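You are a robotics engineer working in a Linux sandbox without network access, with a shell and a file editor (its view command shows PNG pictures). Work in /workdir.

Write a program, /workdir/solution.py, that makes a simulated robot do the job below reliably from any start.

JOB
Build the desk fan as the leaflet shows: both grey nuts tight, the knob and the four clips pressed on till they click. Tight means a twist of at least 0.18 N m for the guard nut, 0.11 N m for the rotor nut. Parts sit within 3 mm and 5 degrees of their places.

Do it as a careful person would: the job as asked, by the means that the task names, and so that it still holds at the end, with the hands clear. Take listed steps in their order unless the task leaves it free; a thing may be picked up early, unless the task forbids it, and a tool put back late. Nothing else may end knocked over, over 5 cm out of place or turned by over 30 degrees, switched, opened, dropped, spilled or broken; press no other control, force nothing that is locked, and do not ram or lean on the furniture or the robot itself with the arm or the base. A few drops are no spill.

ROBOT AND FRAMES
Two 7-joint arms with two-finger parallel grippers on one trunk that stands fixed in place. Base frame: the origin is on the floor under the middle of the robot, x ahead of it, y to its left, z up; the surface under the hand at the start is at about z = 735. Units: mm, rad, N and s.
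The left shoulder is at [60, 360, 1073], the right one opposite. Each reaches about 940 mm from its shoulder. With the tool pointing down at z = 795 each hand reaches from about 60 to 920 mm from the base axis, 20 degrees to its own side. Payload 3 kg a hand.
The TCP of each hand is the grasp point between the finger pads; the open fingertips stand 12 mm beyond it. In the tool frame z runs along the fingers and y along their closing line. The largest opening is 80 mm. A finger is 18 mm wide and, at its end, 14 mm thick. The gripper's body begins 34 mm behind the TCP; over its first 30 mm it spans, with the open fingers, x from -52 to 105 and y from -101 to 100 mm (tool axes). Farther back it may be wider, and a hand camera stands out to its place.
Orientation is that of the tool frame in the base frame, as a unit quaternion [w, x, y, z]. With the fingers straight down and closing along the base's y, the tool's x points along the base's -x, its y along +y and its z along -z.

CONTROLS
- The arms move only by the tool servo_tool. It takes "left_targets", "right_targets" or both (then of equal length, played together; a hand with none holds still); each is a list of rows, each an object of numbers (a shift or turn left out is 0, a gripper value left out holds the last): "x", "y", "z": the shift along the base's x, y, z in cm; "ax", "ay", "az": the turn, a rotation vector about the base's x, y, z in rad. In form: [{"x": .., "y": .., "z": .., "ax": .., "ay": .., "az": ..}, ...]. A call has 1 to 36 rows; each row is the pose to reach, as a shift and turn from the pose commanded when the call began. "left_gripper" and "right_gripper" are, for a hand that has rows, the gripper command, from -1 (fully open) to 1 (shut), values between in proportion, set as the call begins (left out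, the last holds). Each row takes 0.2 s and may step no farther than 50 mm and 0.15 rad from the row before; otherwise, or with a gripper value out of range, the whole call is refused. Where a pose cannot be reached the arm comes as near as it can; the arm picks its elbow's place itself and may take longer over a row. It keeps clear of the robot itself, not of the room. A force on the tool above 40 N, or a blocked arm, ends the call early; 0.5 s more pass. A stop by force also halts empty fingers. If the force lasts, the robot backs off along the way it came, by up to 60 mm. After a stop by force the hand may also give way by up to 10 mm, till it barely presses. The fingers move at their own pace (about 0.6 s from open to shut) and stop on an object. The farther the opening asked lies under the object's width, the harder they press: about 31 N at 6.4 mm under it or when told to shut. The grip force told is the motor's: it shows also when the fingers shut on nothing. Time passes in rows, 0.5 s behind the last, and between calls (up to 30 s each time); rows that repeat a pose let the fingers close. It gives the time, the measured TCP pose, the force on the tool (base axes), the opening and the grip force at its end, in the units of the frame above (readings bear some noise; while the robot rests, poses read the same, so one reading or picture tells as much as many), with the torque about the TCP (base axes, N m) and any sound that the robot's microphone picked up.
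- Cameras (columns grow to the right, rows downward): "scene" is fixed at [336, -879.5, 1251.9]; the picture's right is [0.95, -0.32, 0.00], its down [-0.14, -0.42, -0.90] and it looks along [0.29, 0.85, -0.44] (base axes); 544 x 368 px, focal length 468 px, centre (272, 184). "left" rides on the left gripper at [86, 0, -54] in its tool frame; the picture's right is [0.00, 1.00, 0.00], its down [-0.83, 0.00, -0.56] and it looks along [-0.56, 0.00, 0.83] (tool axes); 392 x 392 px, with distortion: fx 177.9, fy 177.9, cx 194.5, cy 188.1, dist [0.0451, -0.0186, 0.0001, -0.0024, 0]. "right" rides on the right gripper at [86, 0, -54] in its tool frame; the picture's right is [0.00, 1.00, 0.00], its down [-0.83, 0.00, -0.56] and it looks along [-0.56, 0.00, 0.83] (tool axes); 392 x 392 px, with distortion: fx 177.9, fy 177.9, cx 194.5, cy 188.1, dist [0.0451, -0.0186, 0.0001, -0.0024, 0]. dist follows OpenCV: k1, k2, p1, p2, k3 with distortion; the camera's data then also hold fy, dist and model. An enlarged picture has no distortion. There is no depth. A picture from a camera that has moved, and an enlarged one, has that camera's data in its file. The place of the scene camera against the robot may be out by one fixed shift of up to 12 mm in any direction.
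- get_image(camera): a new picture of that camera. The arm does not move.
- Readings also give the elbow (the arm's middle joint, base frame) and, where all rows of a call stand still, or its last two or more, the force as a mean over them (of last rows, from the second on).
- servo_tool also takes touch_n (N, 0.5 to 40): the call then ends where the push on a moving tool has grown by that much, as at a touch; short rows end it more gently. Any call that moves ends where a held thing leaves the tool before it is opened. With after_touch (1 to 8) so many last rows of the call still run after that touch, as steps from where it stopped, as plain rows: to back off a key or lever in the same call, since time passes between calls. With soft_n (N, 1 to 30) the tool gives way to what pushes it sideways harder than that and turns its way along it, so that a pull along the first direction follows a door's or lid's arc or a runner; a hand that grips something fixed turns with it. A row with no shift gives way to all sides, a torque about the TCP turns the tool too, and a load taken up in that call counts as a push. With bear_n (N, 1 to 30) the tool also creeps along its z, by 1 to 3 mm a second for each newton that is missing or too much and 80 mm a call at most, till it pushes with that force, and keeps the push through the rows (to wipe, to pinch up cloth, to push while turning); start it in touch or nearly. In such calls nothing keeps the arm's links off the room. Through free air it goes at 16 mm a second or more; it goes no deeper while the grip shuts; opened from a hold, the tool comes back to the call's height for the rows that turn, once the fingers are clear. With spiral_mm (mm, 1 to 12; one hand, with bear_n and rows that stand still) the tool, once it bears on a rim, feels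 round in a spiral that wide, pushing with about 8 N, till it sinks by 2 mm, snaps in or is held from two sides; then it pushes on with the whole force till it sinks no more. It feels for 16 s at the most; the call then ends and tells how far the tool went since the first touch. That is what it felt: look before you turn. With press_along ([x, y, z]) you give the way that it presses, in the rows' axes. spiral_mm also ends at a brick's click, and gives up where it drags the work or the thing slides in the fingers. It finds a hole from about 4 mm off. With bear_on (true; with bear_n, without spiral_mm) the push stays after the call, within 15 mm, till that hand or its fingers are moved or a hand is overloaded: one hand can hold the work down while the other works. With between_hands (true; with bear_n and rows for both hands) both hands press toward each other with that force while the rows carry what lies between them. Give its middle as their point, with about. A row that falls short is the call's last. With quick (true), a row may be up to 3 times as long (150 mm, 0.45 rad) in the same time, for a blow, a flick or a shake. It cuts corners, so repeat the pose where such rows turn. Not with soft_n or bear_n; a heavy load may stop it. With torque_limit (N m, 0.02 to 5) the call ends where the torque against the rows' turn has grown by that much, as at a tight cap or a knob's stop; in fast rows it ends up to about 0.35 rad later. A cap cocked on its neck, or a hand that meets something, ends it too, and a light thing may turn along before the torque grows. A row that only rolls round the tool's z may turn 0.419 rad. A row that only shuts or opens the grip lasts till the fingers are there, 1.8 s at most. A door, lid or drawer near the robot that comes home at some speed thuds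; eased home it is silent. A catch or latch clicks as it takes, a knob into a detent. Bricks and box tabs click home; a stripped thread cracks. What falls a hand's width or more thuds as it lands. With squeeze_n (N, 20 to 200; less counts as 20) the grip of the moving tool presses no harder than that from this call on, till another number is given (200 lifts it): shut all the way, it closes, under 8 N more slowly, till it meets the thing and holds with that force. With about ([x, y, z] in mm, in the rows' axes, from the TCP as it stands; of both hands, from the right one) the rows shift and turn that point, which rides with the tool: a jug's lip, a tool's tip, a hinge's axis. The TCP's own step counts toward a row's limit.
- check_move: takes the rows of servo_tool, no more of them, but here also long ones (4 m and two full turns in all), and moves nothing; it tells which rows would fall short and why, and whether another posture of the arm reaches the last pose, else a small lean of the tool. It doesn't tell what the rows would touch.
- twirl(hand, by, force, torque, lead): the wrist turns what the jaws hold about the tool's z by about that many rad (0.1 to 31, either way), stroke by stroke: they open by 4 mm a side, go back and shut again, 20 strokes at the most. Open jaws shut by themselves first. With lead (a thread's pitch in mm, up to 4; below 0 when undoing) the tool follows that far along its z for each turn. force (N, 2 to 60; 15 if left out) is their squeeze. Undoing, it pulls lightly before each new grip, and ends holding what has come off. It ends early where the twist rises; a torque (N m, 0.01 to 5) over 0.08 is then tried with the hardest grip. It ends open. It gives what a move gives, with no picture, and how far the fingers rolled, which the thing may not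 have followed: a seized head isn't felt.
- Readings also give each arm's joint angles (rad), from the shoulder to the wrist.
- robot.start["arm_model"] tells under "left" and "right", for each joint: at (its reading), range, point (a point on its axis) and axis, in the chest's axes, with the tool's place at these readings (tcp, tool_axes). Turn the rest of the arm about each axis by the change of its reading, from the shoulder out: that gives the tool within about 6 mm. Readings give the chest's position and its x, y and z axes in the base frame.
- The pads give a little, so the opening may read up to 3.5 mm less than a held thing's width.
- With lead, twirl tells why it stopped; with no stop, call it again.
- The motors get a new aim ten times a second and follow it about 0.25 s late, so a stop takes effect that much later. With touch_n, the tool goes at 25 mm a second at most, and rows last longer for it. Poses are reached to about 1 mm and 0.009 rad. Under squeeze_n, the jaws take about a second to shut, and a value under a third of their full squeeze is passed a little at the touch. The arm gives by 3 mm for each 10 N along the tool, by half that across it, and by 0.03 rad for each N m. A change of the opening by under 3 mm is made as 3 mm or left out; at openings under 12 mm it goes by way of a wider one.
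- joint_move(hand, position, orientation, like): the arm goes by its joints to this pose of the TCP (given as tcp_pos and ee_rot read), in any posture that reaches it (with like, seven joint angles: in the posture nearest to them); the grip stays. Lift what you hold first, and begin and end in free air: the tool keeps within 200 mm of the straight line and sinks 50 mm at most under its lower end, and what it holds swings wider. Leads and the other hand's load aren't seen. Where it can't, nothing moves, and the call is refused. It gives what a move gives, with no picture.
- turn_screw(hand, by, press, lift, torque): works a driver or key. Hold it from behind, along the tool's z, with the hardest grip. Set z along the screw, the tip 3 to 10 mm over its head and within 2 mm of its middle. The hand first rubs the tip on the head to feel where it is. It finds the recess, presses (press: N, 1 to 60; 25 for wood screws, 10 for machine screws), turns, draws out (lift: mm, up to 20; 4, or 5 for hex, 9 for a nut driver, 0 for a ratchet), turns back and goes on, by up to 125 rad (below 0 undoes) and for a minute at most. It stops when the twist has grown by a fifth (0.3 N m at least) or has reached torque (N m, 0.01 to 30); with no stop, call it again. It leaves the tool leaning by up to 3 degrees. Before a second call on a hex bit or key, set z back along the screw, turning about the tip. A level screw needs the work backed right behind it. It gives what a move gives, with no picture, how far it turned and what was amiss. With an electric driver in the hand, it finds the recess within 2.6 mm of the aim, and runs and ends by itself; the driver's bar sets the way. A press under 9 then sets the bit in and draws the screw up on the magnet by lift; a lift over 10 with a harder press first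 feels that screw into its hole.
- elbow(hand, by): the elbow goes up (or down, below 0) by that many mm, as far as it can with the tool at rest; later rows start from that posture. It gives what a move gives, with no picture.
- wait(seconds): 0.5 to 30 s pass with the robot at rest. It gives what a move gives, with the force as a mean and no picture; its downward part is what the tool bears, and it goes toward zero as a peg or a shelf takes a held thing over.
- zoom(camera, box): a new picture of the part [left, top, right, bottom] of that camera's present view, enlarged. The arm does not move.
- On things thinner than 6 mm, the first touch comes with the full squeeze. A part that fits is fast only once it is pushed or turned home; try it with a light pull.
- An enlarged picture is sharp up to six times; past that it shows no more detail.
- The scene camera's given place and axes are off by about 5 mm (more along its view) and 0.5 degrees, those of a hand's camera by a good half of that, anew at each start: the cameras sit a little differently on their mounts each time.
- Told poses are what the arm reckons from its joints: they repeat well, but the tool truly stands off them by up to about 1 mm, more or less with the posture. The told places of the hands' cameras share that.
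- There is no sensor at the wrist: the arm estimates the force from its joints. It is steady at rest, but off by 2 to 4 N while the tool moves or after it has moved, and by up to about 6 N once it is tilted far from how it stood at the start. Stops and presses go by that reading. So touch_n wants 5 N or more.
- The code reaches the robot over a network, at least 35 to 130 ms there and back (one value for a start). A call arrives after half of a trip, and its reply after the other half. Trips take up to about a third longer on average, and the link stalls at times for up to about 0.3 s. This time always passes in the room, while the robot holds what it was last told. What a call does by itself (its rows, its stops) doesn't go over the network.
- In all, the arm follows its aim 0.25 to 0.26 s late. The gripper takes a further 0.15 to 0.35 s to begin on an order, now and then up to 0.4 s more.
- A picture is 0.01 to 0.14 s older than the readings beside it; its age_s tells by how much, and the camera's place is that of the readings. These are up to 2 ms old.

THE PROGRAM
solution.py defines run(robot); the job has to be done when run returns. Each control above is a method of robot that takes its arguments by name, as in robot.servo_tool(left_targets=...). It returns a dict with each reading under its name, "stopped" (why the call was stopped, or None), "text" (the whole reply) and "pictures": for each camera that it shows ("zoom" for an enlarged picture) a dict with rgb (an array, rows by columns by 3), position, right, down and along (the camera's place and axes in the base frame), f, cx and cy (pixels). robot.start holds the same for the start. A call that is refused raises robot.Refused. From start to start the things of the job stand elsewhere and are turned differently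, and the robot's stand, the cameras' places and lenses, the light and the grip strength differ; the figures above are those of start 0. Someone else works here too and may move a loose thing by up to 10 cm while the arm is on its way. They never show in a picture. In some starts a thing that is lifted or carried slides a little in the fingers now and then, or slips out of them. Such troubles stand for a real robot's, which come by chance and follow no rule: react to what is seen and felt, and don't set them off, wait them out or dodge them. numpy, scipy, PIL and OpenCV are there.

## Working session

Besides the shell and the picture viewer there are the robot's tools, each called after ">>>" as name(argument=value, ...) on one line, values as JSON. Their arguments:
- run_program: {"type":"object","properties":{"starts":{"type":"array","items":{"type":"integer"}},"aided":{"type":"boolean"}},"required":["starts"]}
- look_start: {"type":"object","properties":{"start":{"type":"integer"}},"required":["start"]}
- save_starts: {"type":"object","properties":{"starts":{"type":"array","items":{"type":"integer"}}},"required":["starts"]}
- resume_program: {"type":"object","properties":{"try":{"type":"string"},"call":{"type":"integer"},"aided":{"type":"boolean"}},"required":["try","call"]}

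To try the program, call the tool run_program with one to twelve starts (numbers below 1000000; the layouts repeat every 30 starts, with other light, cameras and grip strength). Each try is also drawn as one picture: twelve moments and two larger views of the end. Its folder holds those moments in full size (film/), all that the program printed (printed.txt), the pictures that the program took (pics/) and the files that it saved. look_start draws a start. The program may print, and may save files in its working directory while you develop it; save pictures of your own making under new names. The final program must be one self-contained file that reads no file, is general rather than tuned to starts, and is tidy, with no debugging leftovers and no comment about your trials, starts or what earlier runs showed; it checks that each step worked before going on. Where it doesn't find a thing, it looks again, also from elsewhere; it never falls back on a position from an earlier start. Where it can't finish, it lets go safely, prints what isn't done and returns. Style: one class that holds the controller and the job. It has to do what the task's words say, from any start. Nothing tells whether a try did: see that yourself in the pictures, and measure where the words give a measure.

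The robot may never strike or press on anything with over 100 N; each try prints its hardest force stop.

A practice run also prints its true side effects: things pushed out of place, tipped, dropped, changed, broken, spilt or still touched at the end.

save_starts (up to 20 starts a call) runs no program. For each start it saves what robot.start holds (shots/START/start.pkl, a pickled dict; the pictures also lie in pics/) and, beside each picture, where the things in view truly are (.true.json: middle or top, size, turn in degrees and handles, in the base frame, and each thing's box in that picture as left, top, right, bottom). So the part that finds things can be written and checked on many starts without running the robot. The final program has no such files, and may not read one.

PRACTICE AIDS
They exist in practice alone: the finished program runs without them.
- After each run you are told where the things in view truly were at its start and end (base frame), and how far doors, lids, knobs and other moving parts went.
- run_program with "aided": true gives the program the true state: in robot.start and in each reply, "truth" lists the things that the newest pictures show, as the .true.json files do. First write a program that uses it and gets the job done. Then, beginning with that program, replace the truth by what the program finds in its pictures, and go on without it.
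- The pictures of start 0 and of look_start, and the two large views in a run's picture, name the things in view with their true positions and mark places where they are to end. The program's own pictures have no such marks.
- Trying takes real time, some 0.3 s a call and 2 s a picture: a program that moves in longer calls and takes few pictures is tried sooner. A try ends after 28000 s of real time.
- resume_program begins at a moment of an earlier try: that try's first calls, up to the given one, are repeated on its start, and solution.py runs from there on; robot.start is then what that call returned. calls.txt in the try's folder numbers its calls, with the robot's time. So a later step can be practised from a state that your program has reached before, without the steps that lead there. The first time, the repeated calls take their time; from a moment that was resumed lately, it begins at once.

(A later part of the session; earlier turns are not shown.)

View /workdir/runs/060_start2040/film.png

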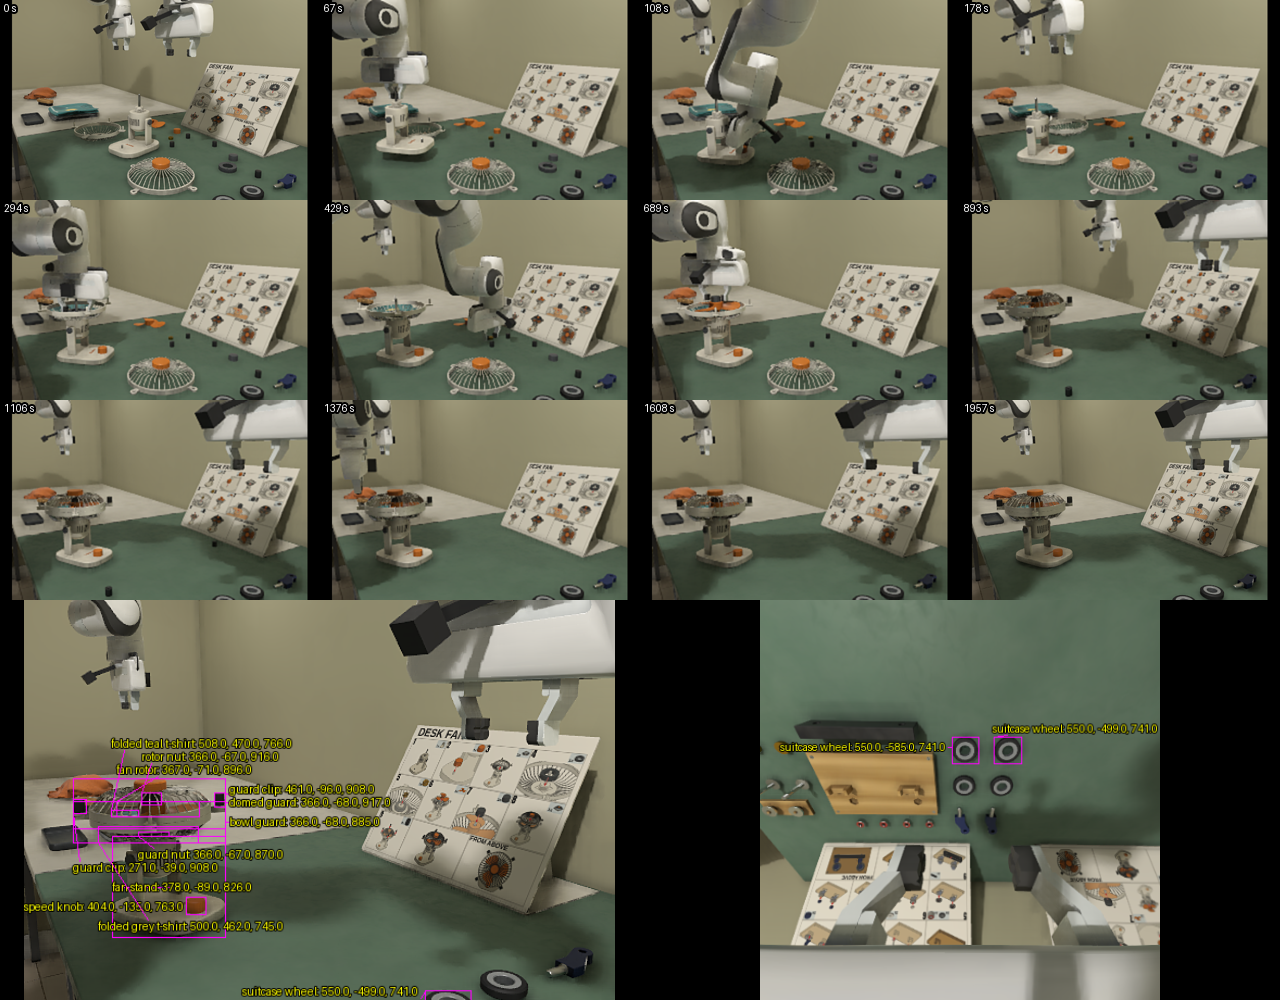

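```bash
cd /workdir && cat src/job.py
```

```text
# The parts in the leaflet's order, each with the number of its peg.
ORDER = ([(name, 0) for name in ("knob", "bowl", "guard nut", "spacer", "rotor", "rotor nut", "dome")]
         + [("clip", peg) for peg in range(4)])
TIGHT = {"guard nut": 0.18, "rotor nut": 0.11}
BEARING = {"guard nut": (8, 12, 16), "rotor nut": (3, 6, 9)}
TRUNK = np.array([0.0, 0.0, 2000.0, 150.0])
# The table as a disc, lowered so that the hand may come nearer to it than to the things on it.
FLOOR = np.array([0.0, 0.0, TABLE - 10, 5000.0])
WORK_SPOT, HANDY_SPOT = np.array([420.0, 0.0]), np.array([620.0, 200.0])
SURVEYS = ([(400, 200), (580, 200), (760, 200)], [(360, 60), (520, 330), (660, 40), (780, 330)])
SEEK = [(0, 0), (1, 0), (-1, 0), (0, 1), (0, -1), (2, 0), (-2, 0), (1, 1), (-1, -1), (1, -1), (-1, 1),
        (0, 2), (0, -2), (3, 0), (-3, 0)]
# The least gap for the hand's body: in general, and where there is no choice.
WIDE_BERTH, CLOSE_BERTH = 12.0, 2.0
GENTLE_SQUEEZE, FULL_SQUEEZE = 20, 200
TRIES = 8


class Trouble(Exception):
    """A step went wrong, and may be tried again."""


class FanBuilder:
    def __init__(self, robot):
        self.robot = robot
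        self.now = dict(robot.start)
        self.offered, self.snaps, self.strokes = False, 0, 0
        self.hands = [self.new_hand("left", 1), self.new_hand("right", -1)]
        self.stand = None
        self.loose, self.fitted, self.impostors = [], [], []
        self.room = np.full(CELLS.shape[:2], 1000.0)
        self.leaflet = np.full(CELLS.shape[:2], 1000.0)
        self.setbacks = 0
        self.random = np.random.default_rng(0)

    def new_hand(self, name, side):
        hand = SimpleNamespace(name=name, side=side, lens=self.robot.start["pictures"][name], holds=None, parked=True,
                               mount=pose(MOUNT_AT, MOUNT_AXES), shoulder=np.array([60.0, side * 360.0, 1073.0]))
        hand.told_mount = within(self.tool(hand), hand.lens["position"])
        return hand

    # Readings and motion

    def call(self, control, **arguments):
        try:
            reply = getattr(self.robot, control)(**arguments)
        except self.robot.Refused as refusal:
            raise Trouble(f"{control} was refused: {refusal}") from refusal
        self.now.update(reply)
        self.snaps += "heard: " in reply["text"] and "snap" in reply["text"]
        return reply

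    def reading(self, hand, name):
        return np.array(self.now[f"{hand.name}_{name}"], float)

    def tool(self, hand):
        axes = Rotation.from_quat(np.roll(self.reading(hand, "ee_rot"), -1)).as_matrix()
        return pose(self.reading(hand, "tcp_pos"), axes)

    def here(self, hand):
        return stance_of(hand, self.tool(hand), self.reading(hand, "joint angles")[6])

    def servo(self, hand, steps, opening=None, **options):
        """Play steps (shift, turn) from where the hand is.  Tells whether a touch ended them."""
        rows = [dict(zip(("x", "y", "z", "ax", "ay", "az"), map(float, (*shift / 10, *twist)))) for shift, twist in steps]
        options[f"{hand.name}_targets"] = rows
        if opening is not None:
            options[f"{hand.name}_gripper"] = float(np.clip(1 - opening / 40, -1, 1))
        if opening:
            options["squeeze_n"] = FULL_SQUEEZE
        reply = self.call("servo_tool", **options)
        stop = reply["stopped"] or ""
        if "left the tool" in stop:
            name, hand.holds = hand.holds.name if hand.holds else "part", None
            raise Trouble(f"the {name} slipped out of the fingers")
        touch = "touch_n" in options and "the force on the tool" in stop
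        if "out of reach" in reply["text"] or stop and not touch:
            raise Trouble(stop or "a pose was out of reach")
        return touch

    def move(self, hand, *goals, pace=40.0, rest=1, **options):
        """Take a hand through these stances in straight lines.  Tells whether a touch stopped it."""
        stances = route(self.here(hand), goals, pace)
        stances += stances[-1:] * rest
        while stances:
            start, yaw = self.tool(hand), self.here(hand)[5]
            count = 1 + len(list(itertools.takewhile(lambda stance: abs(stance[5] - yaw) < 2.8, stances[1:36])))
            tools, stances = [stance_pose(stance) for stance in stances[:count]], stances[count:]
            if self.servo(hand, [(tool.at - start.at, turn_of(tool.axes @ start.axes.T)) for tool in tools], **options):
                return True
        return False

    def stay(self, hand, rows, **options):
        self.servo(hand, [(np.zeros(3), np.zeros(3))] * rows, **options)

    def lift(self, hand, by, **options):
        self.move(hand, raised(self.here(hand), by), **options)

    def roll(self, hand, by, wait=0, sink=0.0, pace=0.4, **options):
        """Turn the upright hand about its axis, after a wait for the fingers."""
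        count = max(1, math.ceil(abs(by) / pace))
        shares = [0.0] * wait + [(k + 1) / count for k in range(count)]
        self.servo(hand, [(-sink * share * UP, by * share * UP) for share in shares], **options)

    # Keeping clear of things

    def fan_discs(self):
        return [discs_of(thing(name, self.seat(name, peg))) for name, peg in self.fitted]

    def gaps(self, hand, stances, opening, ignore=None):
        """For each stance: how clear the fingers, the rest of the arm and what it holds are."""
        things = [item for item in [self.stand, *self.loose] if item and item is not ignore]
        discs = np.vstack([TRUNK, *map(discs_of, things), *self.fan_discs(), FLOOR])
        fingers = least_gap(carried(stances, finger_balls(opening)), discs[:-1], self.leaflet)
        body = np.minimum(least_gap(carried(stances, HAND_BALLS), discs, self.leaflet),
                          least_gap(arm_state(hand, stances).balls, discs[1:], self.leaflet))
        if not hand.holds:
            return fingers, body, np.full(len(stances), np.inf)
        bulk = np.array(BULK[hand.holds.name], float)
        bottoms = np.column_stack([place(hand.holds, bulk[:, :3] * [1, 1, 0]), bulk[:, 3]])
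        return fingers, body, least_gap(carried(stances, bottoms), discs[:-1], self.leaflet, flat=True)

    def costs(self, hand, stances, opening, ignore=None, berth=WIDE_BERTH):
        """How awkward each stance is; infinite where the hand can't stand."""
        stances = np.array(stances)
        arm, balls = arm_state(hand, stances), carried(stances, HAND_BALLS)
        fingers, body, _ = self.gaps(hand, stances, opening, ignore)
        beyond = np.maximum(0, 35 - self.room[cell_of(balls)]) * (balls[..., 2] - balls[..., 3] < TABLE + 20)
        cost = (0.4 * np.maximum(0, 9 - fingers) ** 2 + 0.12 * np.maximum(0, 24 - body) ** 2 + 2 * beyond.max(1)
                + 0.15 * np.maximum(0, np.abs(arm.stretch - 465) - 165) + 2 * np.maximum(0, arm.stretch - 695)
                + 2 * np.maximum(0, np.abs(arm.roll) - 1) ** 2
                + 80 * np.maximum(0, 0.25 - arm.pitch) + 40 * np.linalg.norm(stances[:, 3:5], axis=1)
                + 0.05 * np.maximum(0, -hand.side * stances[:, 1]))
        possible = ((arm.stretch > SHORTEST_STRETCH) & (arm.stretch < LONGEST_STRETCH) & (arm.pitch > LEAST_WRIST_PITCH)
                    & (np.abs(arm.roll) < LAST_JOINT_SWING) & (fingers > 0) & (body > berth))
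        return np.where(possible, cost + 4 * self.setbacks * self.random.random(len(cost)), np.inf)

    def way(self, hand, goal, opening):
        """The corners of the lowest clear way to a stance."""
        start, width = self.here(hand), max(opening or 0, float(self.reading(hand, "width")))
        for floor in np.arange(min(start[2], goal[2]), TABLE + 340, 15):
            first, last = raised(start, max(0, floor - start[2])), raised(goal, max(0, floor - goal[2]))
            if np.min(self.gaps(hand, np.array([first, *route(first, [last], 15)]), width)) > 14:
                return first, last, goal
        return raised(start, TABLE + 325 - start[2]), raised(goal, TABLE + 325 - goal[2]), goal

    def raise_elbow(self, hand):
        """Bring the elbow back over the arm if it has swung out while the hand is upright and high."""
        stance, elbow = self.here(hand), self.reading(hand, "elbow") - hand.shoulder
        swung = abs(np.cross(square_to(stance[:3] - hand.shoulder, UP), elbow)[2]) > 130
        if swung and stance[2] > TABLE + 150 and np.linalg.norm(stance[3:5]) < 0.05:
            with contextlib.suppress(Trouble):
                self.call("elbow", hand=hand.name, by=200)

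    def travel(self, hand, goal, opening=None, rest=1):
        """Go to a stance, with the other hand out of the way."""
        for other in self.hands:
            if other is not hand and not other.parked:
                self.park(other)
        hand.parked = False
        self.raise_elbow(hand)
        self.move(hand, *self.way(hand, goal, opening), opening=opening, rest=rest)

    def park(self, hand):
        for other in self.hands:
            other.parked = True
        self.travel(hand, upright([500, hand.side * 590, TABLE + 305], 0.0), rest=0)
        hand.parked = True

    def first_possible(self, hand, stances, opening):
        possible = np.flatnonzero(np.isfinite(self.costs(hand, stances, opening)))
        if not len(possible):
            raise Trouble("no room for the hand")
        return stances[possible[0]]

    # Pictures

    def zoom(self, hand, box):
        picture = self.call("zoom", camera=hand.name, box=[round(float(v), 1) for v in box])["pictures"]["zoom"]
        told = np.array([picture["right"], picture["down"], picture["along"]], float).T
        axes = Rotation.from_matrix(told @ MOUNT_AXES.T).as_matrix()
        tool = pose(np.array(picture["position"]) - axes @ hand.told_mount, axes)
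        view = make_view(picture, chain(tool, hand.mount))
        view.tool = tool
        return view

    def pixel(self, hand, point):
        """Where a point shows in the hand's whole picture, and the pixels to a millimetre there."""
        lens, local = hand.lens, within(chain(self.tool(hand), hand.mount), point)
        depth = max(local[2], 1.0)
        flat = local[:2] / depth
        spread = min(flat @ flat, 2.5)
        bend = 1 + spread * (lens["dist"][0] + spread * lens["dist"][1])
        return np.array([lens["cx"], lens["cy"]]) + lens["f"] * flat * bend, lens["f"] * math.sqrt(1 + spread) / depth

    def look(self, hand, point, radius):
        """An enlarged view of the ball of this radius round a point."""
        size = hand.lens["rgb"].shape[0]
        pixel, scale = self.pixel(hand, point)
        half = np.clip(radius * scale, 16, size / 2 - 1)
        pixel = np.clip(pixel, half, size - half)
        return self.zoom(hand, [*(pixel - half), *(pixel + half)])

    def look_at(self, hand, name, frame):
        """Views of those marks of a thing that the camera can see."""
        marks = [(place(frame, point), radius) for point, radius in sights_of(name)]
        size = hand.lens["rgb"].shape[0]
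        seen = [mark for mark in marks[1:] if np.all(np.abs(self.pixel(hand, mark[0])[0] / size - [0.5, 0.4]) < [0.5, 0.4])]
        return [self.look(hand, point, radius) for point, radius in marks[:1] + seen]

    def finger_views(self, hand, opening):
        self.stay(hand, 5, opening=opening)
        width, views = float(self.reading(hand, "width")), []
        for side in (1, -1):
            view = self.look(hand, place(self.tool(hand), [2, side * (width / 2 + 7), -1]), 22)
            view.at, view.axes, view.edge = MOUNT_AT, MOUNT_AXES, finger_edge(side, width)
            views.append(view)
        return views

    def calibrate(self, hand):
        """Find how the hand's camera sits on its mount, from where it sees the fingers."""
        views = self.finger_views(hand, 40) + self.finger_views(hand, 80)
        shifts = lattice((8, 8, 14), 1.0) @ MOUNT_AXES.T
        guess = search_pose(views[2:], lambda view, _: view.edge[:56:2], pose([0, 0, 0]), shifts, 0.8)
        seen = fit_pose(views, lambda view, _: view.edge, guess, [3, 3, 3, .004, .004, .004], (1.5, 1, .7, .5, .5))
        hand.mount = chain(inverse(seen), pose(MOUNT_AT, MOUNT_AXES))
        return seen.support > 0.8

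    # Finding things

    def survey_views(self, stations):
        views = []
        for hand in self.hands:
            own = []
            for x, y in stations:
                self.travel(hand, upright([x, hand.side * y, TABLE + 325], 0.0), opening=80)
                own += [self.zoom(hand, [left, 0, left + 215, 215]) for left in (0, 177)]
            mat = mat_hue(own)
            for view in own:
                view.tints = tints(view, mat)
            views += own
        return views

    def missing(self, name):
        fitted = sum(1 for done, _ in self.fitted if done == name)
        return (4 if name == "clip" else 1) - fitted

    def survey(self):
        """Map the table: the fan, the loose parts, the free mat and the leaflet."""
        views = []
        for stations in SURVEYS:
            views += self.survey_views(stations)
            levels = functools.lru_cache(None)(functools.partial(overhead, views))
            self.leaflet = leaflet_distances(views)
            found = self.spot_stand(levels), self.spot_parts(levels)
            self.map_room(mat_cells(levels(6)))
            if all(found):
                return

    def scores_for(self, levels, name):
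        """How well a thing fits each cell, and its yaw there; less where it was looked for in vain."""
        scores, yaws = match(levels, name)
        if name == "stand":
            scores[scores < 0.65 * scores.max()] = 0
        for impostor in self.impostors:
            scores[cell_distances(impostor.at) < (25 if name == "stand" else 10)] *= 0.5 if impostor.name == name else 1.0
        return scores, yaws

    def spot_stand(self, levels):
        """Find the stand, or see whether it has moved.  Tells whether it was plain to see."""
        name, least, plain = ("stand", 0.55 if self.fitted else 0.25, 0.5) if self.missing("bowl") else ("fan", 0.12, 0.3)
        scores, yaws = self.scores_for(levels, name)
        if self.fitted:
            scores[cell_distances(self.stand.at) > 150] = 0
        cell = best_cell(scores)
        at, yaw, moved = np.array([*CELLS[cell], TABLE]), yaws[cell], scores[cell] > least
        if moved and self.stand:
            folds = 2 * math.pi / SYMMETRY[name]
            change = wrapped((yaw - yaw_of(self.stand)) * folds) / folds
            moved, yaw = np.linalg.norm(at - self.stand.at) > 6 or abs(change) > 0.1, yaw_of(self.stand) + change
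        if moved:
            self.stand = thing("stand", pose(at, spin(yaw)))
        return scores[cell] > plain

    def spot_parts(self, levels):
        """Find the parts that are still to be fitted, the large ones first.  Tells whether all were found."""
        self.loose, complete = [], True
        taken = np.zeros(CELLS.shape[:2], bool)
        under_fan = taken.copy() if self.missing("bowl") else cell_distances(self.stand.at) < radius_of("bowl") + 20
< truncated lines 290-707 >
..., frame.axes))

        name, rest = hand.holds.name, PARTS[hand.holds.name].rest
        self.move(hand, stance(entry + 3), pace=5, touch_n=8)
        self.move(hand, stance(entry + 2.5), pace=5)
        self.move(hand, stance(rest - (0.7 if name == "bowl" else 3)), pace=1.5 if entry - rest < 20 else 2.5, rest=2, touch_n=7)
        if name == "rotor nut":  # it sinks very little, so its height is read under a steady push
            self.stay(hand, 6, bear_n=5, press_along=[0, 0, -1])
        held = self.see_held(hand) if name == "bowl" else hand.holds
        return chain(self.tool(hand), held).at[2] - TABLE if getattr(held, "support", 1) > 0.45 else math.inf

    def feel_entry(self, hand, seat, yaw):
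        """The height at which the held part meets the shaft's tip, felt with the part well to one side."""
        entry = PARTS[hand.holds.name].entry
        felt = self.lower_onto(hand, pose(seat.at + spin(yaw) @ [0, 5, 0], seat.axes), entry + 2)
        self.lift(hand, 4, pace=4)
        return float(np.clip(felt, entry - 3, entry + 3.5))

    def bring_near(self, hand):
        """Carry the held part toward the fan low over the mat, where it can't fall far, and only then raise it."""
        start, away = self.here(hand), self.from_shaft(hand)
        share = max(0.0, 1 - (190 + radius_of(hand.holds.name)) / np.linalg.norm(away))
        first, last, _ = self.way(hand, shifted(start, -share * away), None)
        self.move(hand, first, last, raised(last, max(0.0, TABLE + 200 - last[2])), pace=30, rest=0)
        self.check_hold(hand)

    def offer(self, hand, seat, yaw, offsets):
        """Lower the held part onto its post, feeling round for it at these offsets.  Tells where it went on, if it did."""
        name = hand.holds.name
        part, hover = PARTS[name], {"knob": 50, "dome": 208}.get(name, 199)
        self.travel(hand, self.carrying(hand, pose([*seat.at[:2], TABLE + hover], seat.axes)), rest=2)
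        self.check_hold(hand)
        if name in GUARDS:
            self.move(hand, self.carrying(hand, pose([*seat.at[:2], TABLE + part.entry + 14], seat.axes)), pace=5, rest=2, touch_n=8)
            self.check_hold(hand)
        free, back = self.reading(hand, "force")[2], 10 if name in GUARDS else 6
        entry = self.feel_entry(hand, seat, yaw) if name == "rotor nut" else part.entry
        for offset in offsets:
            aim = seat.at + spin(yaw) @ [*offset, 0] * (0.8 if name == "bowl" else 1)
            if self.lower_onto(hand, pose(aim, seat.axes), entry) < entry - part.fit:
                return aim
            self.lift(hand, back, pace=4, rest=2)
            if self.reading(hand, "force")[2] < free - 5:  # the part has caught on its post, and the fan hangs on it
                self.lift(hand, -back - 4, pace=1.5, touch_n=14)
                return aim
            self.check_hold(hand)
        self.lift(hand, TABLE + hover - chain(self.tool(hand), hand.holds).at[2], pace=15)
        return None

    def put_on(self, name, peg):
        """Take a part and leave it on its post.  Tells the hand that did so, and the part's seat."""
        part = PARTS[name]
        rest = chain(self.seat(name, peg), pose((part.rest - part.seat) * UP))
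        hand = self.take(name, rest)
        choices = [(0.0, chain(rest, pose([0, 0, 0], spin(yaw)))) for yaw in (YAWS[::8] if name in GUARDS else YAWS)]
        frame = self.plan_release(hand, choices, CLOSE_BERTH)
        yaw = self.carrying(hand, frame)[5]
        if name != "knob":
            self.bring_near(hand)
        for offsets in (SEEK[:5], SEEK):
            seat = self.measure_post(hand, name, peg, yaw)
            if name == "bowl":
                self.check_hold(hand)
            aim = self.offer(hand, pose(seat.at, self.stand.axes @ rest.axes.T @ frame.axes), yaw, offsets)
            if aim is not None:
                self.offered = True
                self.release(hand)
                return hand, pose(aim, seat.axes)
        raise Trouble(f"the {name} doesn't go on")

    def height_on_fan(self, hand, name, seat):
        """How far over its seat the hand's camera sees a part, or None if it isn't there."""
        part, outline = PARTS[name], outline_of(name)
        views = self.look_at(hand, name, pose(seat.at + (part.rest - part.seat) * UP, seat.axes))
        seen = search_pose(views, outline, pose(seat.at + 4 * UP, seat.axes), lattice((0, 0, 8), 0.5), 0.8)
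        tilt = .02 * (name in GUARDS)
        seen = fit_pose(views, outline, seen, [.5, .5, 3, tilt, tilt, tilt], (2, 1.2, .8, .5))
        if name == "dome" and fit_pose(views, eyelet_outline, seen, [.5, .5, 1, tilt, tilt, tilt], (2, 1.2, .8, .5)).support < 0.58:
            return None  # it sits just as low with its eyelets beside the pegs
        return seen.at[2] - seat.at[2] if seen.support > 0.5 else None

    def inspect(self, name, seat):
        """Look for a part on the fan, from above and then from aside.  Moves the seat to it and tells its height."""
        part, outline, opening = PARTS[name], outline_of(name), opening_for(name)
        rest = pose(seat.at + (part.rest - part.seat) * UP, seat.axes)
        hand, stance = self.hand_at(name, rest, part.leans[:1])
        heights = (210, 260) if name in GUARDS else (130, 190, 250)
        self.travel(hand, self.first_possible(hand, [overlooking(seat.at, stance[5], z) for z in heights], opening), opening, rest=2)
        views = self.look_at(hand, name, seat)
        shifts = np.vstack([lattice((9, 9, 0), 0.8) + (z - part.seat) * UP for z in (part.seat, part.rest)])
        seen = search_pose(views, outline, seat, shifts, 0.8)
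        seen = fit_pose(views, outline, seen, [2, 2, 4, 0, 0, .05 * (name in GUARDS)], (2, 1.2, .8, .5))
        if seen.support < 0.5:
            return None
        shift = (seen.at - seat.at) * [1, 1, 0]
        self.travel(hand, shifted(stance, shift + 50 * UP), rest=2)
        height = self.height_on_fan(hand, name, pose(seat.at + shift, seen.axes))
        if height is not None:
            seat.at = seat.at + shift
        return height

    def hand_at(self, name, frame, leans):
        """The hand and stance that suit best for working on a part at this pose."""
        grips, plans = grips_of(name, leans), []
        for hand in self.hands:
            stances = np.array([stance_of(hand, chain(frame, grip)) for grip in grips])
            costs = self.costs(hand, stances, opening_for(name), berth=CLOSE_BERTH)
            costs += np.abs(stances[:, 5] - self.here(hand)[5]) + 8 * hand.parked
            plans.append((costs.min(), hand, stances[np.argmin(costs)]))
        cost, hand, stance = min(plans, key=lambda plan: plan[0])
        if not np.isfinite(cost):
            raise Trouble(f"no room to work on the {name}")
        return hand, stance

    def press(self, name, seat):
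        """Press a part home with the shut fingertips, till it clicks."""
        lean, top = PARTS[name].leans[0], seat.at + top_of(name) * UP
        hand, stance = self.hand_at(name, seat, (lean,))
        stance[:3] = top + (12 * math.cos(lean) + 7 * math.sin(lean)) * UP + 12 * lean * heading(stance[5])
        self.travel(hand, raised(stance, 24), opening=0, rest=4)
        self.move(hand, raised(stance, -6), pace=3, touch_n=7)
        for force in (20, 26, 30, 30):
            if not self.snaps:
                self.stay(hand, 6, bear_n=force, press_along=[0, 0, -1])
        self.lift(hand, 40)
        if not self.snaps:
            raise Trouble(f"the {name} didn't click")
        return hand

    def regrip_nut(self, hand, name, axis, room):
        """Open, turn the wrist back to leave this much room for turning, and centre on the nut."""
        stance = upright([*axis[:2], TABLE + (150.3 if name == "guard nut" else 188.5)], self.here(hand)[5])
        roll = hand.side * arm_state(hand, stance[None]).roll[0]
        self.roll(hand, max(0.0, room - LAST_JOINT_SWING - roll), wait=3, opening=PARTS[name].width + 15)
        stance[5] = self.here(hand)[5]
        for _ in range(3):
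            self.move(hand, stance, pace=8, rest=2, touch_n=12)
            if abs(self.tool(hand).at[2] - stance[2]) < 0.7:
                break

    def reach_nut(self, name, seat):
        hand, stance = self.hand_at(name, pose(seat.at + 7 * UP), (0,))
        self.travel(hand, upright(seat.at + 70 * UP, stance[5]), opening=PARTS[name].width + 15)
        return hand

    def run_down(self, name, seat):
        """Run a nut down its thread: most of the way in long strokes, and the rest with a feel for the seat."""
        hand = self.reach_nut(name, seat)
        while self.strokes < 7:
            self.regrip_nut(hand, name, seat.at, 4.8)
            self.strokes += 1
            self.roll(hand, -4.7, wait=6, sink=0.9, opening=0)
        self.regrip_nut(hand, name, seat.at, 3.0)
        reply = self.call("twirl", hand=hand.name, by=12, force=20, torque=0.08, lead=0.2)
        if "twist" not in (reply["stopped"] or ""):
            raise Trouble(f"the {name} doesn't come to its seat")
        return hand

    def twists(self, hand, count, by, **options):
        """The wrist's twist reading after each of so many small clockwise turns."""
        readings = []
        for _ in range(count):
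            self.roll(hand, -by, pace=0.03, **options)
            readings.append(self.reading(hand, "moment")[2])
        return readings

    def tighten(self, name, seat):
        """Twist a nut tight, bearing on it so that the stand doesn't turn along.  Tells its height over its seat."""
        hand = self.run_down(name, seat)
        for force in BEARING[name]:
            self.regrip_nut(hand, name, seat.at, 3.0)
            idle = np.mean(self.twists(hand, 8, 0.03))
            self.stay(hand, 5, opening=0)
            twist = np.mean(self.twists(hand, 5, 0.12, bear_n=force)[1:]) - idle
            self.stay(hand, 4, opening=PARTS[name].width + 15)
            self.lift(hand, 45)
            height = self.inspect(name, seat)
            self.stand.at[:2] = seat.at[:2]
            if height is None or twist > TIGHT[name] + 0.06:
                return height
            hand = self.reach_nut(name, seat)
        raise Trouble(f"the {name} doesn't get tight")

    def retrieve(self, name):
        """Look whether a part has fallen on the fan, and if so put it back on the mat."""
        if name == "rotor nut" and not self.missing("rotor"):  # the blades would hide it
            self.fitted.remove(("rotor", 0))
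            self.loose.append(thing("rotor", self.seat("rotor")))
            self.shift_aside(self.loose[-1])
        hand, views = min(self.hands, key=lambda hand: hand.parked), []
        z, extents, *limits = FALLS[name]
        middle = self.stand.at + z * UP
        for aside in (-80, 80):
            self.travel(hand, overlooking(self.stand.at + [0, aside, 0], 0.0, 385, 70), opening=80, rest=2)
            views.append(self.look(hand, middle, extents[0] + radius_of(name) + 15))
        seen = fit_askew(views, name, pose(middle, self.stand.axes), extents, *limits)
        if seen.support > 0.6:
            self.loose = [item for item in self.loose if item.name != name] + [thing(name, seen)]
            self.shift_aside(self.loose[-1])
            raise Trouble(f"the {name} lay amiss on the fan")

    def whereabouts(self, name, seat):
        """After a setback: the height of a part over its seat if it is on its post, else None."""
        on_mat = any(item.name == name and item.sure for item in self.loose)
        height = self.inspect(name, seat) if self.offered or not on_mat else None
        if height is None or height > 2 and name not in (*TIGHT, "knob", "clip"):
            self.offered = False
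            if name in FALLS and not on_mat:
                self.retrieve(name)
        return height

    def fit(self, name, peg=0):
        """Put a part on the fan, unless it is there already, and make it fast."""
        seat = self.seat(name, peg)
        height = self.whereabouts(name, seat) if self.setbacks else None
        if height is None:
            if name == "rotor nut" and self.missing("rotor"):
                self.fit("rotor")
            self.snaps = self.strokes = 0
            hand = min(self.hands, key=lambda hand: hand.parked)
            if name in ("spacer", "dome"):  # the stand may have turned while the nut was twisted
                self.measure_pegs(hand)
            elif self.setbacks and self.missing("bowl"):
                self.measure_fan(hand, 0.0)
            hand, seat = self.put_on(name, peg)
            height = self.height_on_fan(hand, name, seat)
        if height is None:
            raise Trouble(f"the {name} isn't on the fan")
        if name in TIGHT:
            height = self.tighten(name, seat)
        elif name in ("knob", "clip"):
            height = self.height_on_fan(self.press(name, seat), name, seat)
        if height is None or height > 2:
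            raise Trouble(f"the {name} isn't down on its seat")
        self.fitted.append((name, peg))
        self.offered, self.snaps, self.strokes = False, 0, 0

    def prepare(self):
        for hand in self.hands:
            calibrated = self.calibrate(hand)
            self.park(hand)
            if not calibrated:
                self.calibrate(hand)
        self.survey()

    def let_go(self):
        """Leave both hands empty and clear of everything."""
        for hand in self.hands:
            if hand.holds:
                self.lift(hand, 30, pace=10)
                self.set_down(hand, self.free_spots(hand, nearby=hand.holds.name in GUARDS))
            elif not hand.parked:
                self.stay(hand, 4, opening=min(80.0, self.reading(hand, "width") + 16))
                self.lift(hand, np.clip(TABLE + 240 - self.tool(hand).at[2], 0, 40), pace=15)

    def attempt(self, step, *arguments):
        """Do a step; after a setback look at the table anew and try again."""
        for self.setbacks in range(TRIES):
            try:
                if self.setbacks:
                    self.let_go()
                    self.survey()
                step(*arguments)
                return True
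            except (Trouble, ValueError, cv2.error) as trouble:
                print(f"Setback at {self.now['t']:.0f} s: {trouble}.")
        return False

    def build(self):
        steps = [(self.prepare,), (self.site_stand,)] + [(self.fit, name, peg) for name, peg in ORDER]
        while steps and self.attempt(*steps[0]):
            steps.pop(0)
        try:
            self.let_go()
            for hand in self.hands:
                self.park(hand)
        except Trouble as trouble:
            print(f"While clearing the hands: {trouble}.")
        undone = [name for name, peg in ORDER if (name, peg) not in self.fitted]
        print(f"Not fitted: {', '.join(undone)}." if undone else "The fan is built.")


def run(robot):
    FanBuilder(robot).build()
```

```bash
cd /workdir && sed -n 286,500p src/job.py
```

```text
        """Find the parts that are still to be fitted, the large ones first.  Tells whether all were found."""
        self.loose, complete = [], True
        taken = np.zeros(CELLS.shape[:2], bool)
        under_fan = taken.copy() if self.missing("bowl") else cell_distances(self.stand.at) < radius_of("bowl") + 20
        for name in ("bowl", "dome", "rotor", "guard nut", "knob", "spacer", "rotor nut", "clip"):
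            if not self.missing(name):
                continue
            scores, yaws = self.scores_for(levels, name)
            for _ in range(self.missing(name)):
                cell = best_cell(np.where(taken, 0, scores))
                least, plain = (0.15, 0.45) if radius_of(name) > 50 else (0.3, 0.65)
                sure = scores[cell] > plain and not under_fan[cell]
                complete &= sure
                if scores[cell] > least:
                    self.loose.append(thing(name, pose([*CELLS[cell], TABLE], spin(yaws[cell])), sure=sure))
                    for x, y, _, radius in discs_of(self.loose[-1]):
                        taken |= cell_distances(np.array([x, y])) < radius + 5
        return complete

    def map_room(self, mat):
        """Note for each cell how far it is from the edge of the mat and from all that isn't of the fan."""
        for item in filter(None, [self.stand, *self.loose]):
            mat = mat | (cell_distances(item.at) < radius_of(item.name) + 12)
        self.room = CELL * cv2.distanceTransform(mat.astype(np.uint8), cv2.DIST_L2, 5)

    def free_spots(self, hand, others=(), nearby=False):
        """Handy or nearby places on the mat for the held part, with room to work round it, as choices (cost, pose)."""
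        name, topples = hand.holds.name, hand.holds.topples
        space = 120 if topples else 10 if name in GUARDS else 50
        wanted = chain(self.tool(hand), hand.holds).at if nearby else HANDY_SPOT * [1, hand.side]
        cost = cell_distances(wanted) + 4 * np.maximum(0, radius_of(name) + space - self.room)
        cost += 20 * np.maximum(0, radius_of(name) + min(space, 30) - self.room)
        for item in filter(None, [self.stand, *self.loose, *others]):
            apart, distances = radius_of(name) + radius_of(item.name), cell_distances(item.at)
            cost += 20 * np.maximum(0, apart + 10 - distances) + 3 * np.maximum(0, apart + space + 10 - distances)
            if item.name == "stand":
                cost += 10 * np.maximum(0, elbow_room(name) - distances)
        frames, costs = [], []
        for _ in range(8):
            cell = best_cell(-cost)
            frames += [pose([*CELLS[cell], TABLE], spin(yaw)) for yaw in YAWS]
            costs += [0.1 * cost[cell]] * len(YAWS)
            cost[cell_distances(CELLS[cell]) < 60] = np.inf
        if topples == 1:
            grip = grips_of(name, (TIPPING_LEAN,), 1)[0]
            costs += np.min([self.costs(other, [stance_of(other, chain(frame, grip)) for frame in frames], opening_for(name))
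                             for other in self.hands], axis=0, initial=200)
        return list(zip(costs, frames))

    def work_spot(self):
        """A place for the stand that both hands reach well, with as few parts near it as may be."""
        away = cell_distances(WORK_SPOT)
        cost = away + 4 * np.maximum(0, away - 80) + 20 * np.maximum(0, radius_of("stand") + 8 - self.room)
        for item in self.loose:
            short = elbow_room(item.name) - cell_distances(item.at)
            cost += 1000 * (short > 0) if item.name in GUARDS else 300 * (short > 0) + 3 * np.clip(short + 60, 0, 60)
        return np.array([*CELLS[best_cell(-cost)], TABLE])

    def seat(self, name, peg=0):
        """The pose of a part when it is fitted."""
        offset = {"knob": PIN * [1, 1, 0], "clip": PEGS[peg]}.get(name, np.zeros(3))
        return chain(self.stand, pose(offset + PARTS[name].seat * UP))

    def measure(self, views, item, search=9.0, kind=ANY):
        """The pose of a thing that lies about where and how it is thought to."""
        if off_mat(item):
            seen = fit_pose(views, outline_of(item.name), item, [2, 2, 1, .02, .02, .03 * (item.name in GUARDS)], (3, 2, 1.2, .8, .6))
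            seen.topples = 0
            return seen
        guess, turns = item, item.name in ("stand", *GUARDS) or item.topples == 1
        if search:
            yaws = YAWS[:16] - math.pi / 2 if item.topples == 1 else np.linspace(-.12, .12, 7) if turns else (0.0,)
            guess = search_pose(views, outline_of(item.name, item.topples, kind), item, lattice((search, search, 0), 1.0), 1.0, yaws)
        reaches = (3, 2, 1.2, .8, .6) if item.name in GUARDS else (2, 1.2, .8, .5, .5)
        seen = fit_pose(views, outline_of(item.name, item.topples), guess, [3, 3, 0.7 if turns else 1.5, 0, 0, .05 * turns], reaches)
        seen.at[2], seen.topples = TABLE, item.topples
        return seen

    def measure_small(self, views, item):
        """The same for a small part, which may be upright, on its side or upside down."""
        name = item.name
        seen = self.measure(views, thing(name, item), 14)
        if seen.support < 0.9:
            fits = [self.measure(views, thing(name, item, topples), 14, kind) for topples in range(3) for kind in (ANY, ON_MAT)]
            seen = max(fits, key=lambda fit: fit.support - 0.1 * (fit.topples == 1))
        topples = 1 if seen.topples == 1 else 2 * (not ROUND[name].through and bore_shows(views[0], name, seen))
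        if topples != seen.topples:
            seen = self.measure(views, thing(name, seen, topples), search=0)
        if name == "guard nut" and not topples and two_toned(views[0], name, seen):
            seen.support = 0.0
        return seen

    def measure_guard(self, views, item):
        """The same for a guard, which may lean on the stand's foot."""
        seen = self.measure(views, item)
        if seen.support < 0.8:
            leaning = fit_askew(views, item.name, pose(item.at + 8 * UP, item.axes), (12, 12, 8), 0.3)
            if leaning.support > seen.support + 0.1 and off_mat(leaning):
                seen, seen.topples = leaning, 0
        return seen

    def measure_fan(self, hand, yaw):
        """Take the stand's place anew, from straight above its shaft."""
        self.travel(hand, overlooking(self.stand.at, yaw, 300), rest=2)
        crowns = [name for name, _ in self.fitted if name in CROWNS]
        if not crowns and not hand.holds:
            seen = self.measure(self.look_at(hand, "stand", self.stand), self.stand)
            self.accept(self.stand, seen)
        views = [self.look(hand, self.stand.at + z * UP, radius) for z, radius in ((180, 20), (135, 45))]
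        outline = crown_outline(crowns[-1]) if crowns else head_outline
        seen = search_pose(views, outline, self.stand, lattice((12, 12, 0), 0.8), 0.8)
        seen = fit_pose(views, outline, seen, [2, 2, 0, 0, 0, 0 if crowns else .02], (1.5, 1, .7, .5))
        if self.missing("rotor nut") and seen.support > 0.35:
            seen = fit_pose(views[:1], shaft_outline, seen, [1, 1, 0, 0, 0, 0], (1.5, 1, .7, .5, .5))
        if seen.support < 0.6:
            raise Trouble("the stand isn't where it was")
        self.stand = thing("stand", seen)

    def measure_pegs(self, hand):
        """Take the stand's yaw anew, from the tabs of the bowl on it."""
        self.measure_fan(hand, 0.0)
        self.travel(hand, overlooking(self.stand.at, 0.0, 385, short=45), rest=2)
        bowl = self.seat("bowl")
        wide = self.look(hand, bowl.at + 34 * UP, 125)
        bowl = search_pose([wide], tab_outline, bowl, lattice((1, 1, 0), 1.0), 1.5, np.arange(-1.2, .37, .02))
        views = [wide] + [self.look(hand, place(bowl, peg + 36 * UP), 24) for peg in PEGS]
        seen = fit_pose(views, rim_outline, bowl, [1, 1, 1, 0, 0, .05], (3, 2, 1.2, .8, .6))
        if seen.support < 0.4:
            raise Trouble("the bowl's pegs can't be made out")
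        self.stand.axes = seen.axes

    def measure_post(self, hand, name, peg, yaw):
        """The seat of the held part, from a fresh look at the post that it goes on."""
        seat = self.seat(name, peg)
        if name == "clip":
            self.travel(hand, overlooking(seat.at, yaw, 140), rest=2)
            views = [self.look(hand, seat.at, 18)]
            seen = search_pose(views, peg_in_eyelet_outline, seat, lattice((8, 8, 0), 0.5), 0.5)
            seen = fit_pose(views, peg_in_eyelet_outline, seen, [2, 2, 0, 0, 0, 0], (1, .7, .5))
            if seen.support < 0.5:
                raise Trouble("the peg isn't where it was")
            seen = search_pose(views, peg_outline, seen, lattice((1.25, 1.25, 0), 0.25), 0.3)
            return fit_pose(views, peg_outline, seen, [.5, .5, 0, 0, 0, 0], (.5, .4, .4))
        if name == "knob":
            self.travel(hand, self.carrying(hand, pose(seat.at + 38 * UP, spin(yaw) @ self.held_axes(hand))), rest=2)
            views = [self.look(hand, place(self.stand, PIN), 16)]
            seen = search_pose(views, pin_outline, self.stand, lattice((3, 3, 0), 0.5), 0.6)
            seen = fit_pose(views, pin_outline, seen, [2, 2, 0, 0, 0, 0], (1.2, .8, .5, .5))
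            if seen.support < 0.45:
                raise Trouble("the pin isn't where it was")
            return pose(seat.at + seen.at - self.stand.at, seat.axes)
        if name != "dome":
            self.measure_fan(hand, yaw)
        return self.seat(name, peg)

    # Taking, carrying and putting down

    def held_axes(self, hand):
        """The axes of the held part when it is upright and the tool has no yaw."""
        return spin(-stance_of(hand, inverse(hand.holds))[5])

    def carrying(self, hand, frame):
        """The stance that puts the held part at this pose."""
        return stance_of(hand, chain(frame, inverse(hand.holds)))

    def viewpoints(self, item, stance):
        """Stances from which to measure a thing before it is gripped, the best first."""
        yaw, afar = stance[5], [overlooking(item.at, 0.0, 300, short) for short in (0, 90, 180)]
        if item.name == "stand" or item.name in GUARDS:
            return [overlooking(item.at, yaw, height) for height in ((300,) if item.name == "stand" else (250, 330))] + afar
        return [overlooking(item.at, yaw, height, 25) for height in (130, 190)] + [raised(stance, by) for by in (100, 60)] + afar

    def plan_grip(self, item, leans, cants=(0.0,), berth=WIDE_BERTH, goal=None):
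        """The cost, hand and grip that suit best to take a thing, and to leave it at a goal."""
        grips, opening, plans = grips_of(item.name, leans, item.topples, cants), opening_for(item.name), []
        for hand in self.hands:
            stances = [stance_of(hand, chain(item, grip)) for grip in grips]
            views = self.costs(hand, [self.viewpoints(item, stance)[0] for stance in stances], opening)
            costs = self.costs(hand, stances, opening, item, berth) + np.minimum(0.3 * views, 15) + 3 * hand.parked
            if goal:
                leaving = self.costs(hand, [stance_of(hand, chain(goal, grip)) for grip in grips], opening, item, CLOSE_BERTH)
                costs += 0.3 * np.repeat(leaving.reshape(len(leans), -1).min(1), len(grips) // len(leans))
            plans.append((costs.min(), hand, grips[np.argmin(costs)]))
        return min(plans, key=lambda plan: plan[0])

    def confirm(self, item, seen):
        """Make sure that a thing was really seen; if it wasn't, note that its place deceives."""
        if seen.support < (0.3 if item.name == "stand" else 0.55):
            self.impostors.append(copy.copy(item))
            raise Trouble(f"the {item.name} isn't where it was")

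    def accept(self, item, seen):
        """Take over what was measured of a thing.  Tells whether it lies as it was thought to."""
        self.confirm(item, seen)
        as_thought = seen.topples == item.topples and abs(wrapped(yaw_of(seen) - yaw_of(item))) < 0.3
        item.ends_known &= seen.topples == item.topples or ROUND[item.name].through
        item.at, item.axes, item.topples = seen.at, seen.axes, seen.topples
        return as_thought

    def find(self, hand, item, grip):
        """Measure a loose thing from above and from close by, and end over it.  Tells whether the grip still suits it."""
        name, opening = item.name, opening_for(item.name)
        stance = stance_of(hand, chain(item, grip))
        self.travel(hand, self.first_possible(hand, self.viewpoints(item, stance), opening), opening, rest=2)
        views = self.look_at(hand, name, item)
        measure = self.measure_small if name in SMALL else self.measure_guard if name in GUARDS else self.measure
        if not self.accept(item, (self.measure if off_mat(item) else measure)(views, item)):
            return False
        over = 40 if name in ("stand", "bowl") else discs_of(item)[0, 2] - item.at[2] + 38 - grip.at[2]
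        self.travel(hand, shifted(stance_of(hand, chain(item, grip)), over * item.axes[:, 2]), rest=2)
        close = self.look_at(hand, name, item)
        self.confirm(item, self.measure(close, item, search=0))
        seen = self.measure(views + close, item, search=0)
        item.at, item.axes = seen.at, seen.axes
        if item.topples == 1 and not item.ends_known and grip.axes[0, 0] < 0:
```

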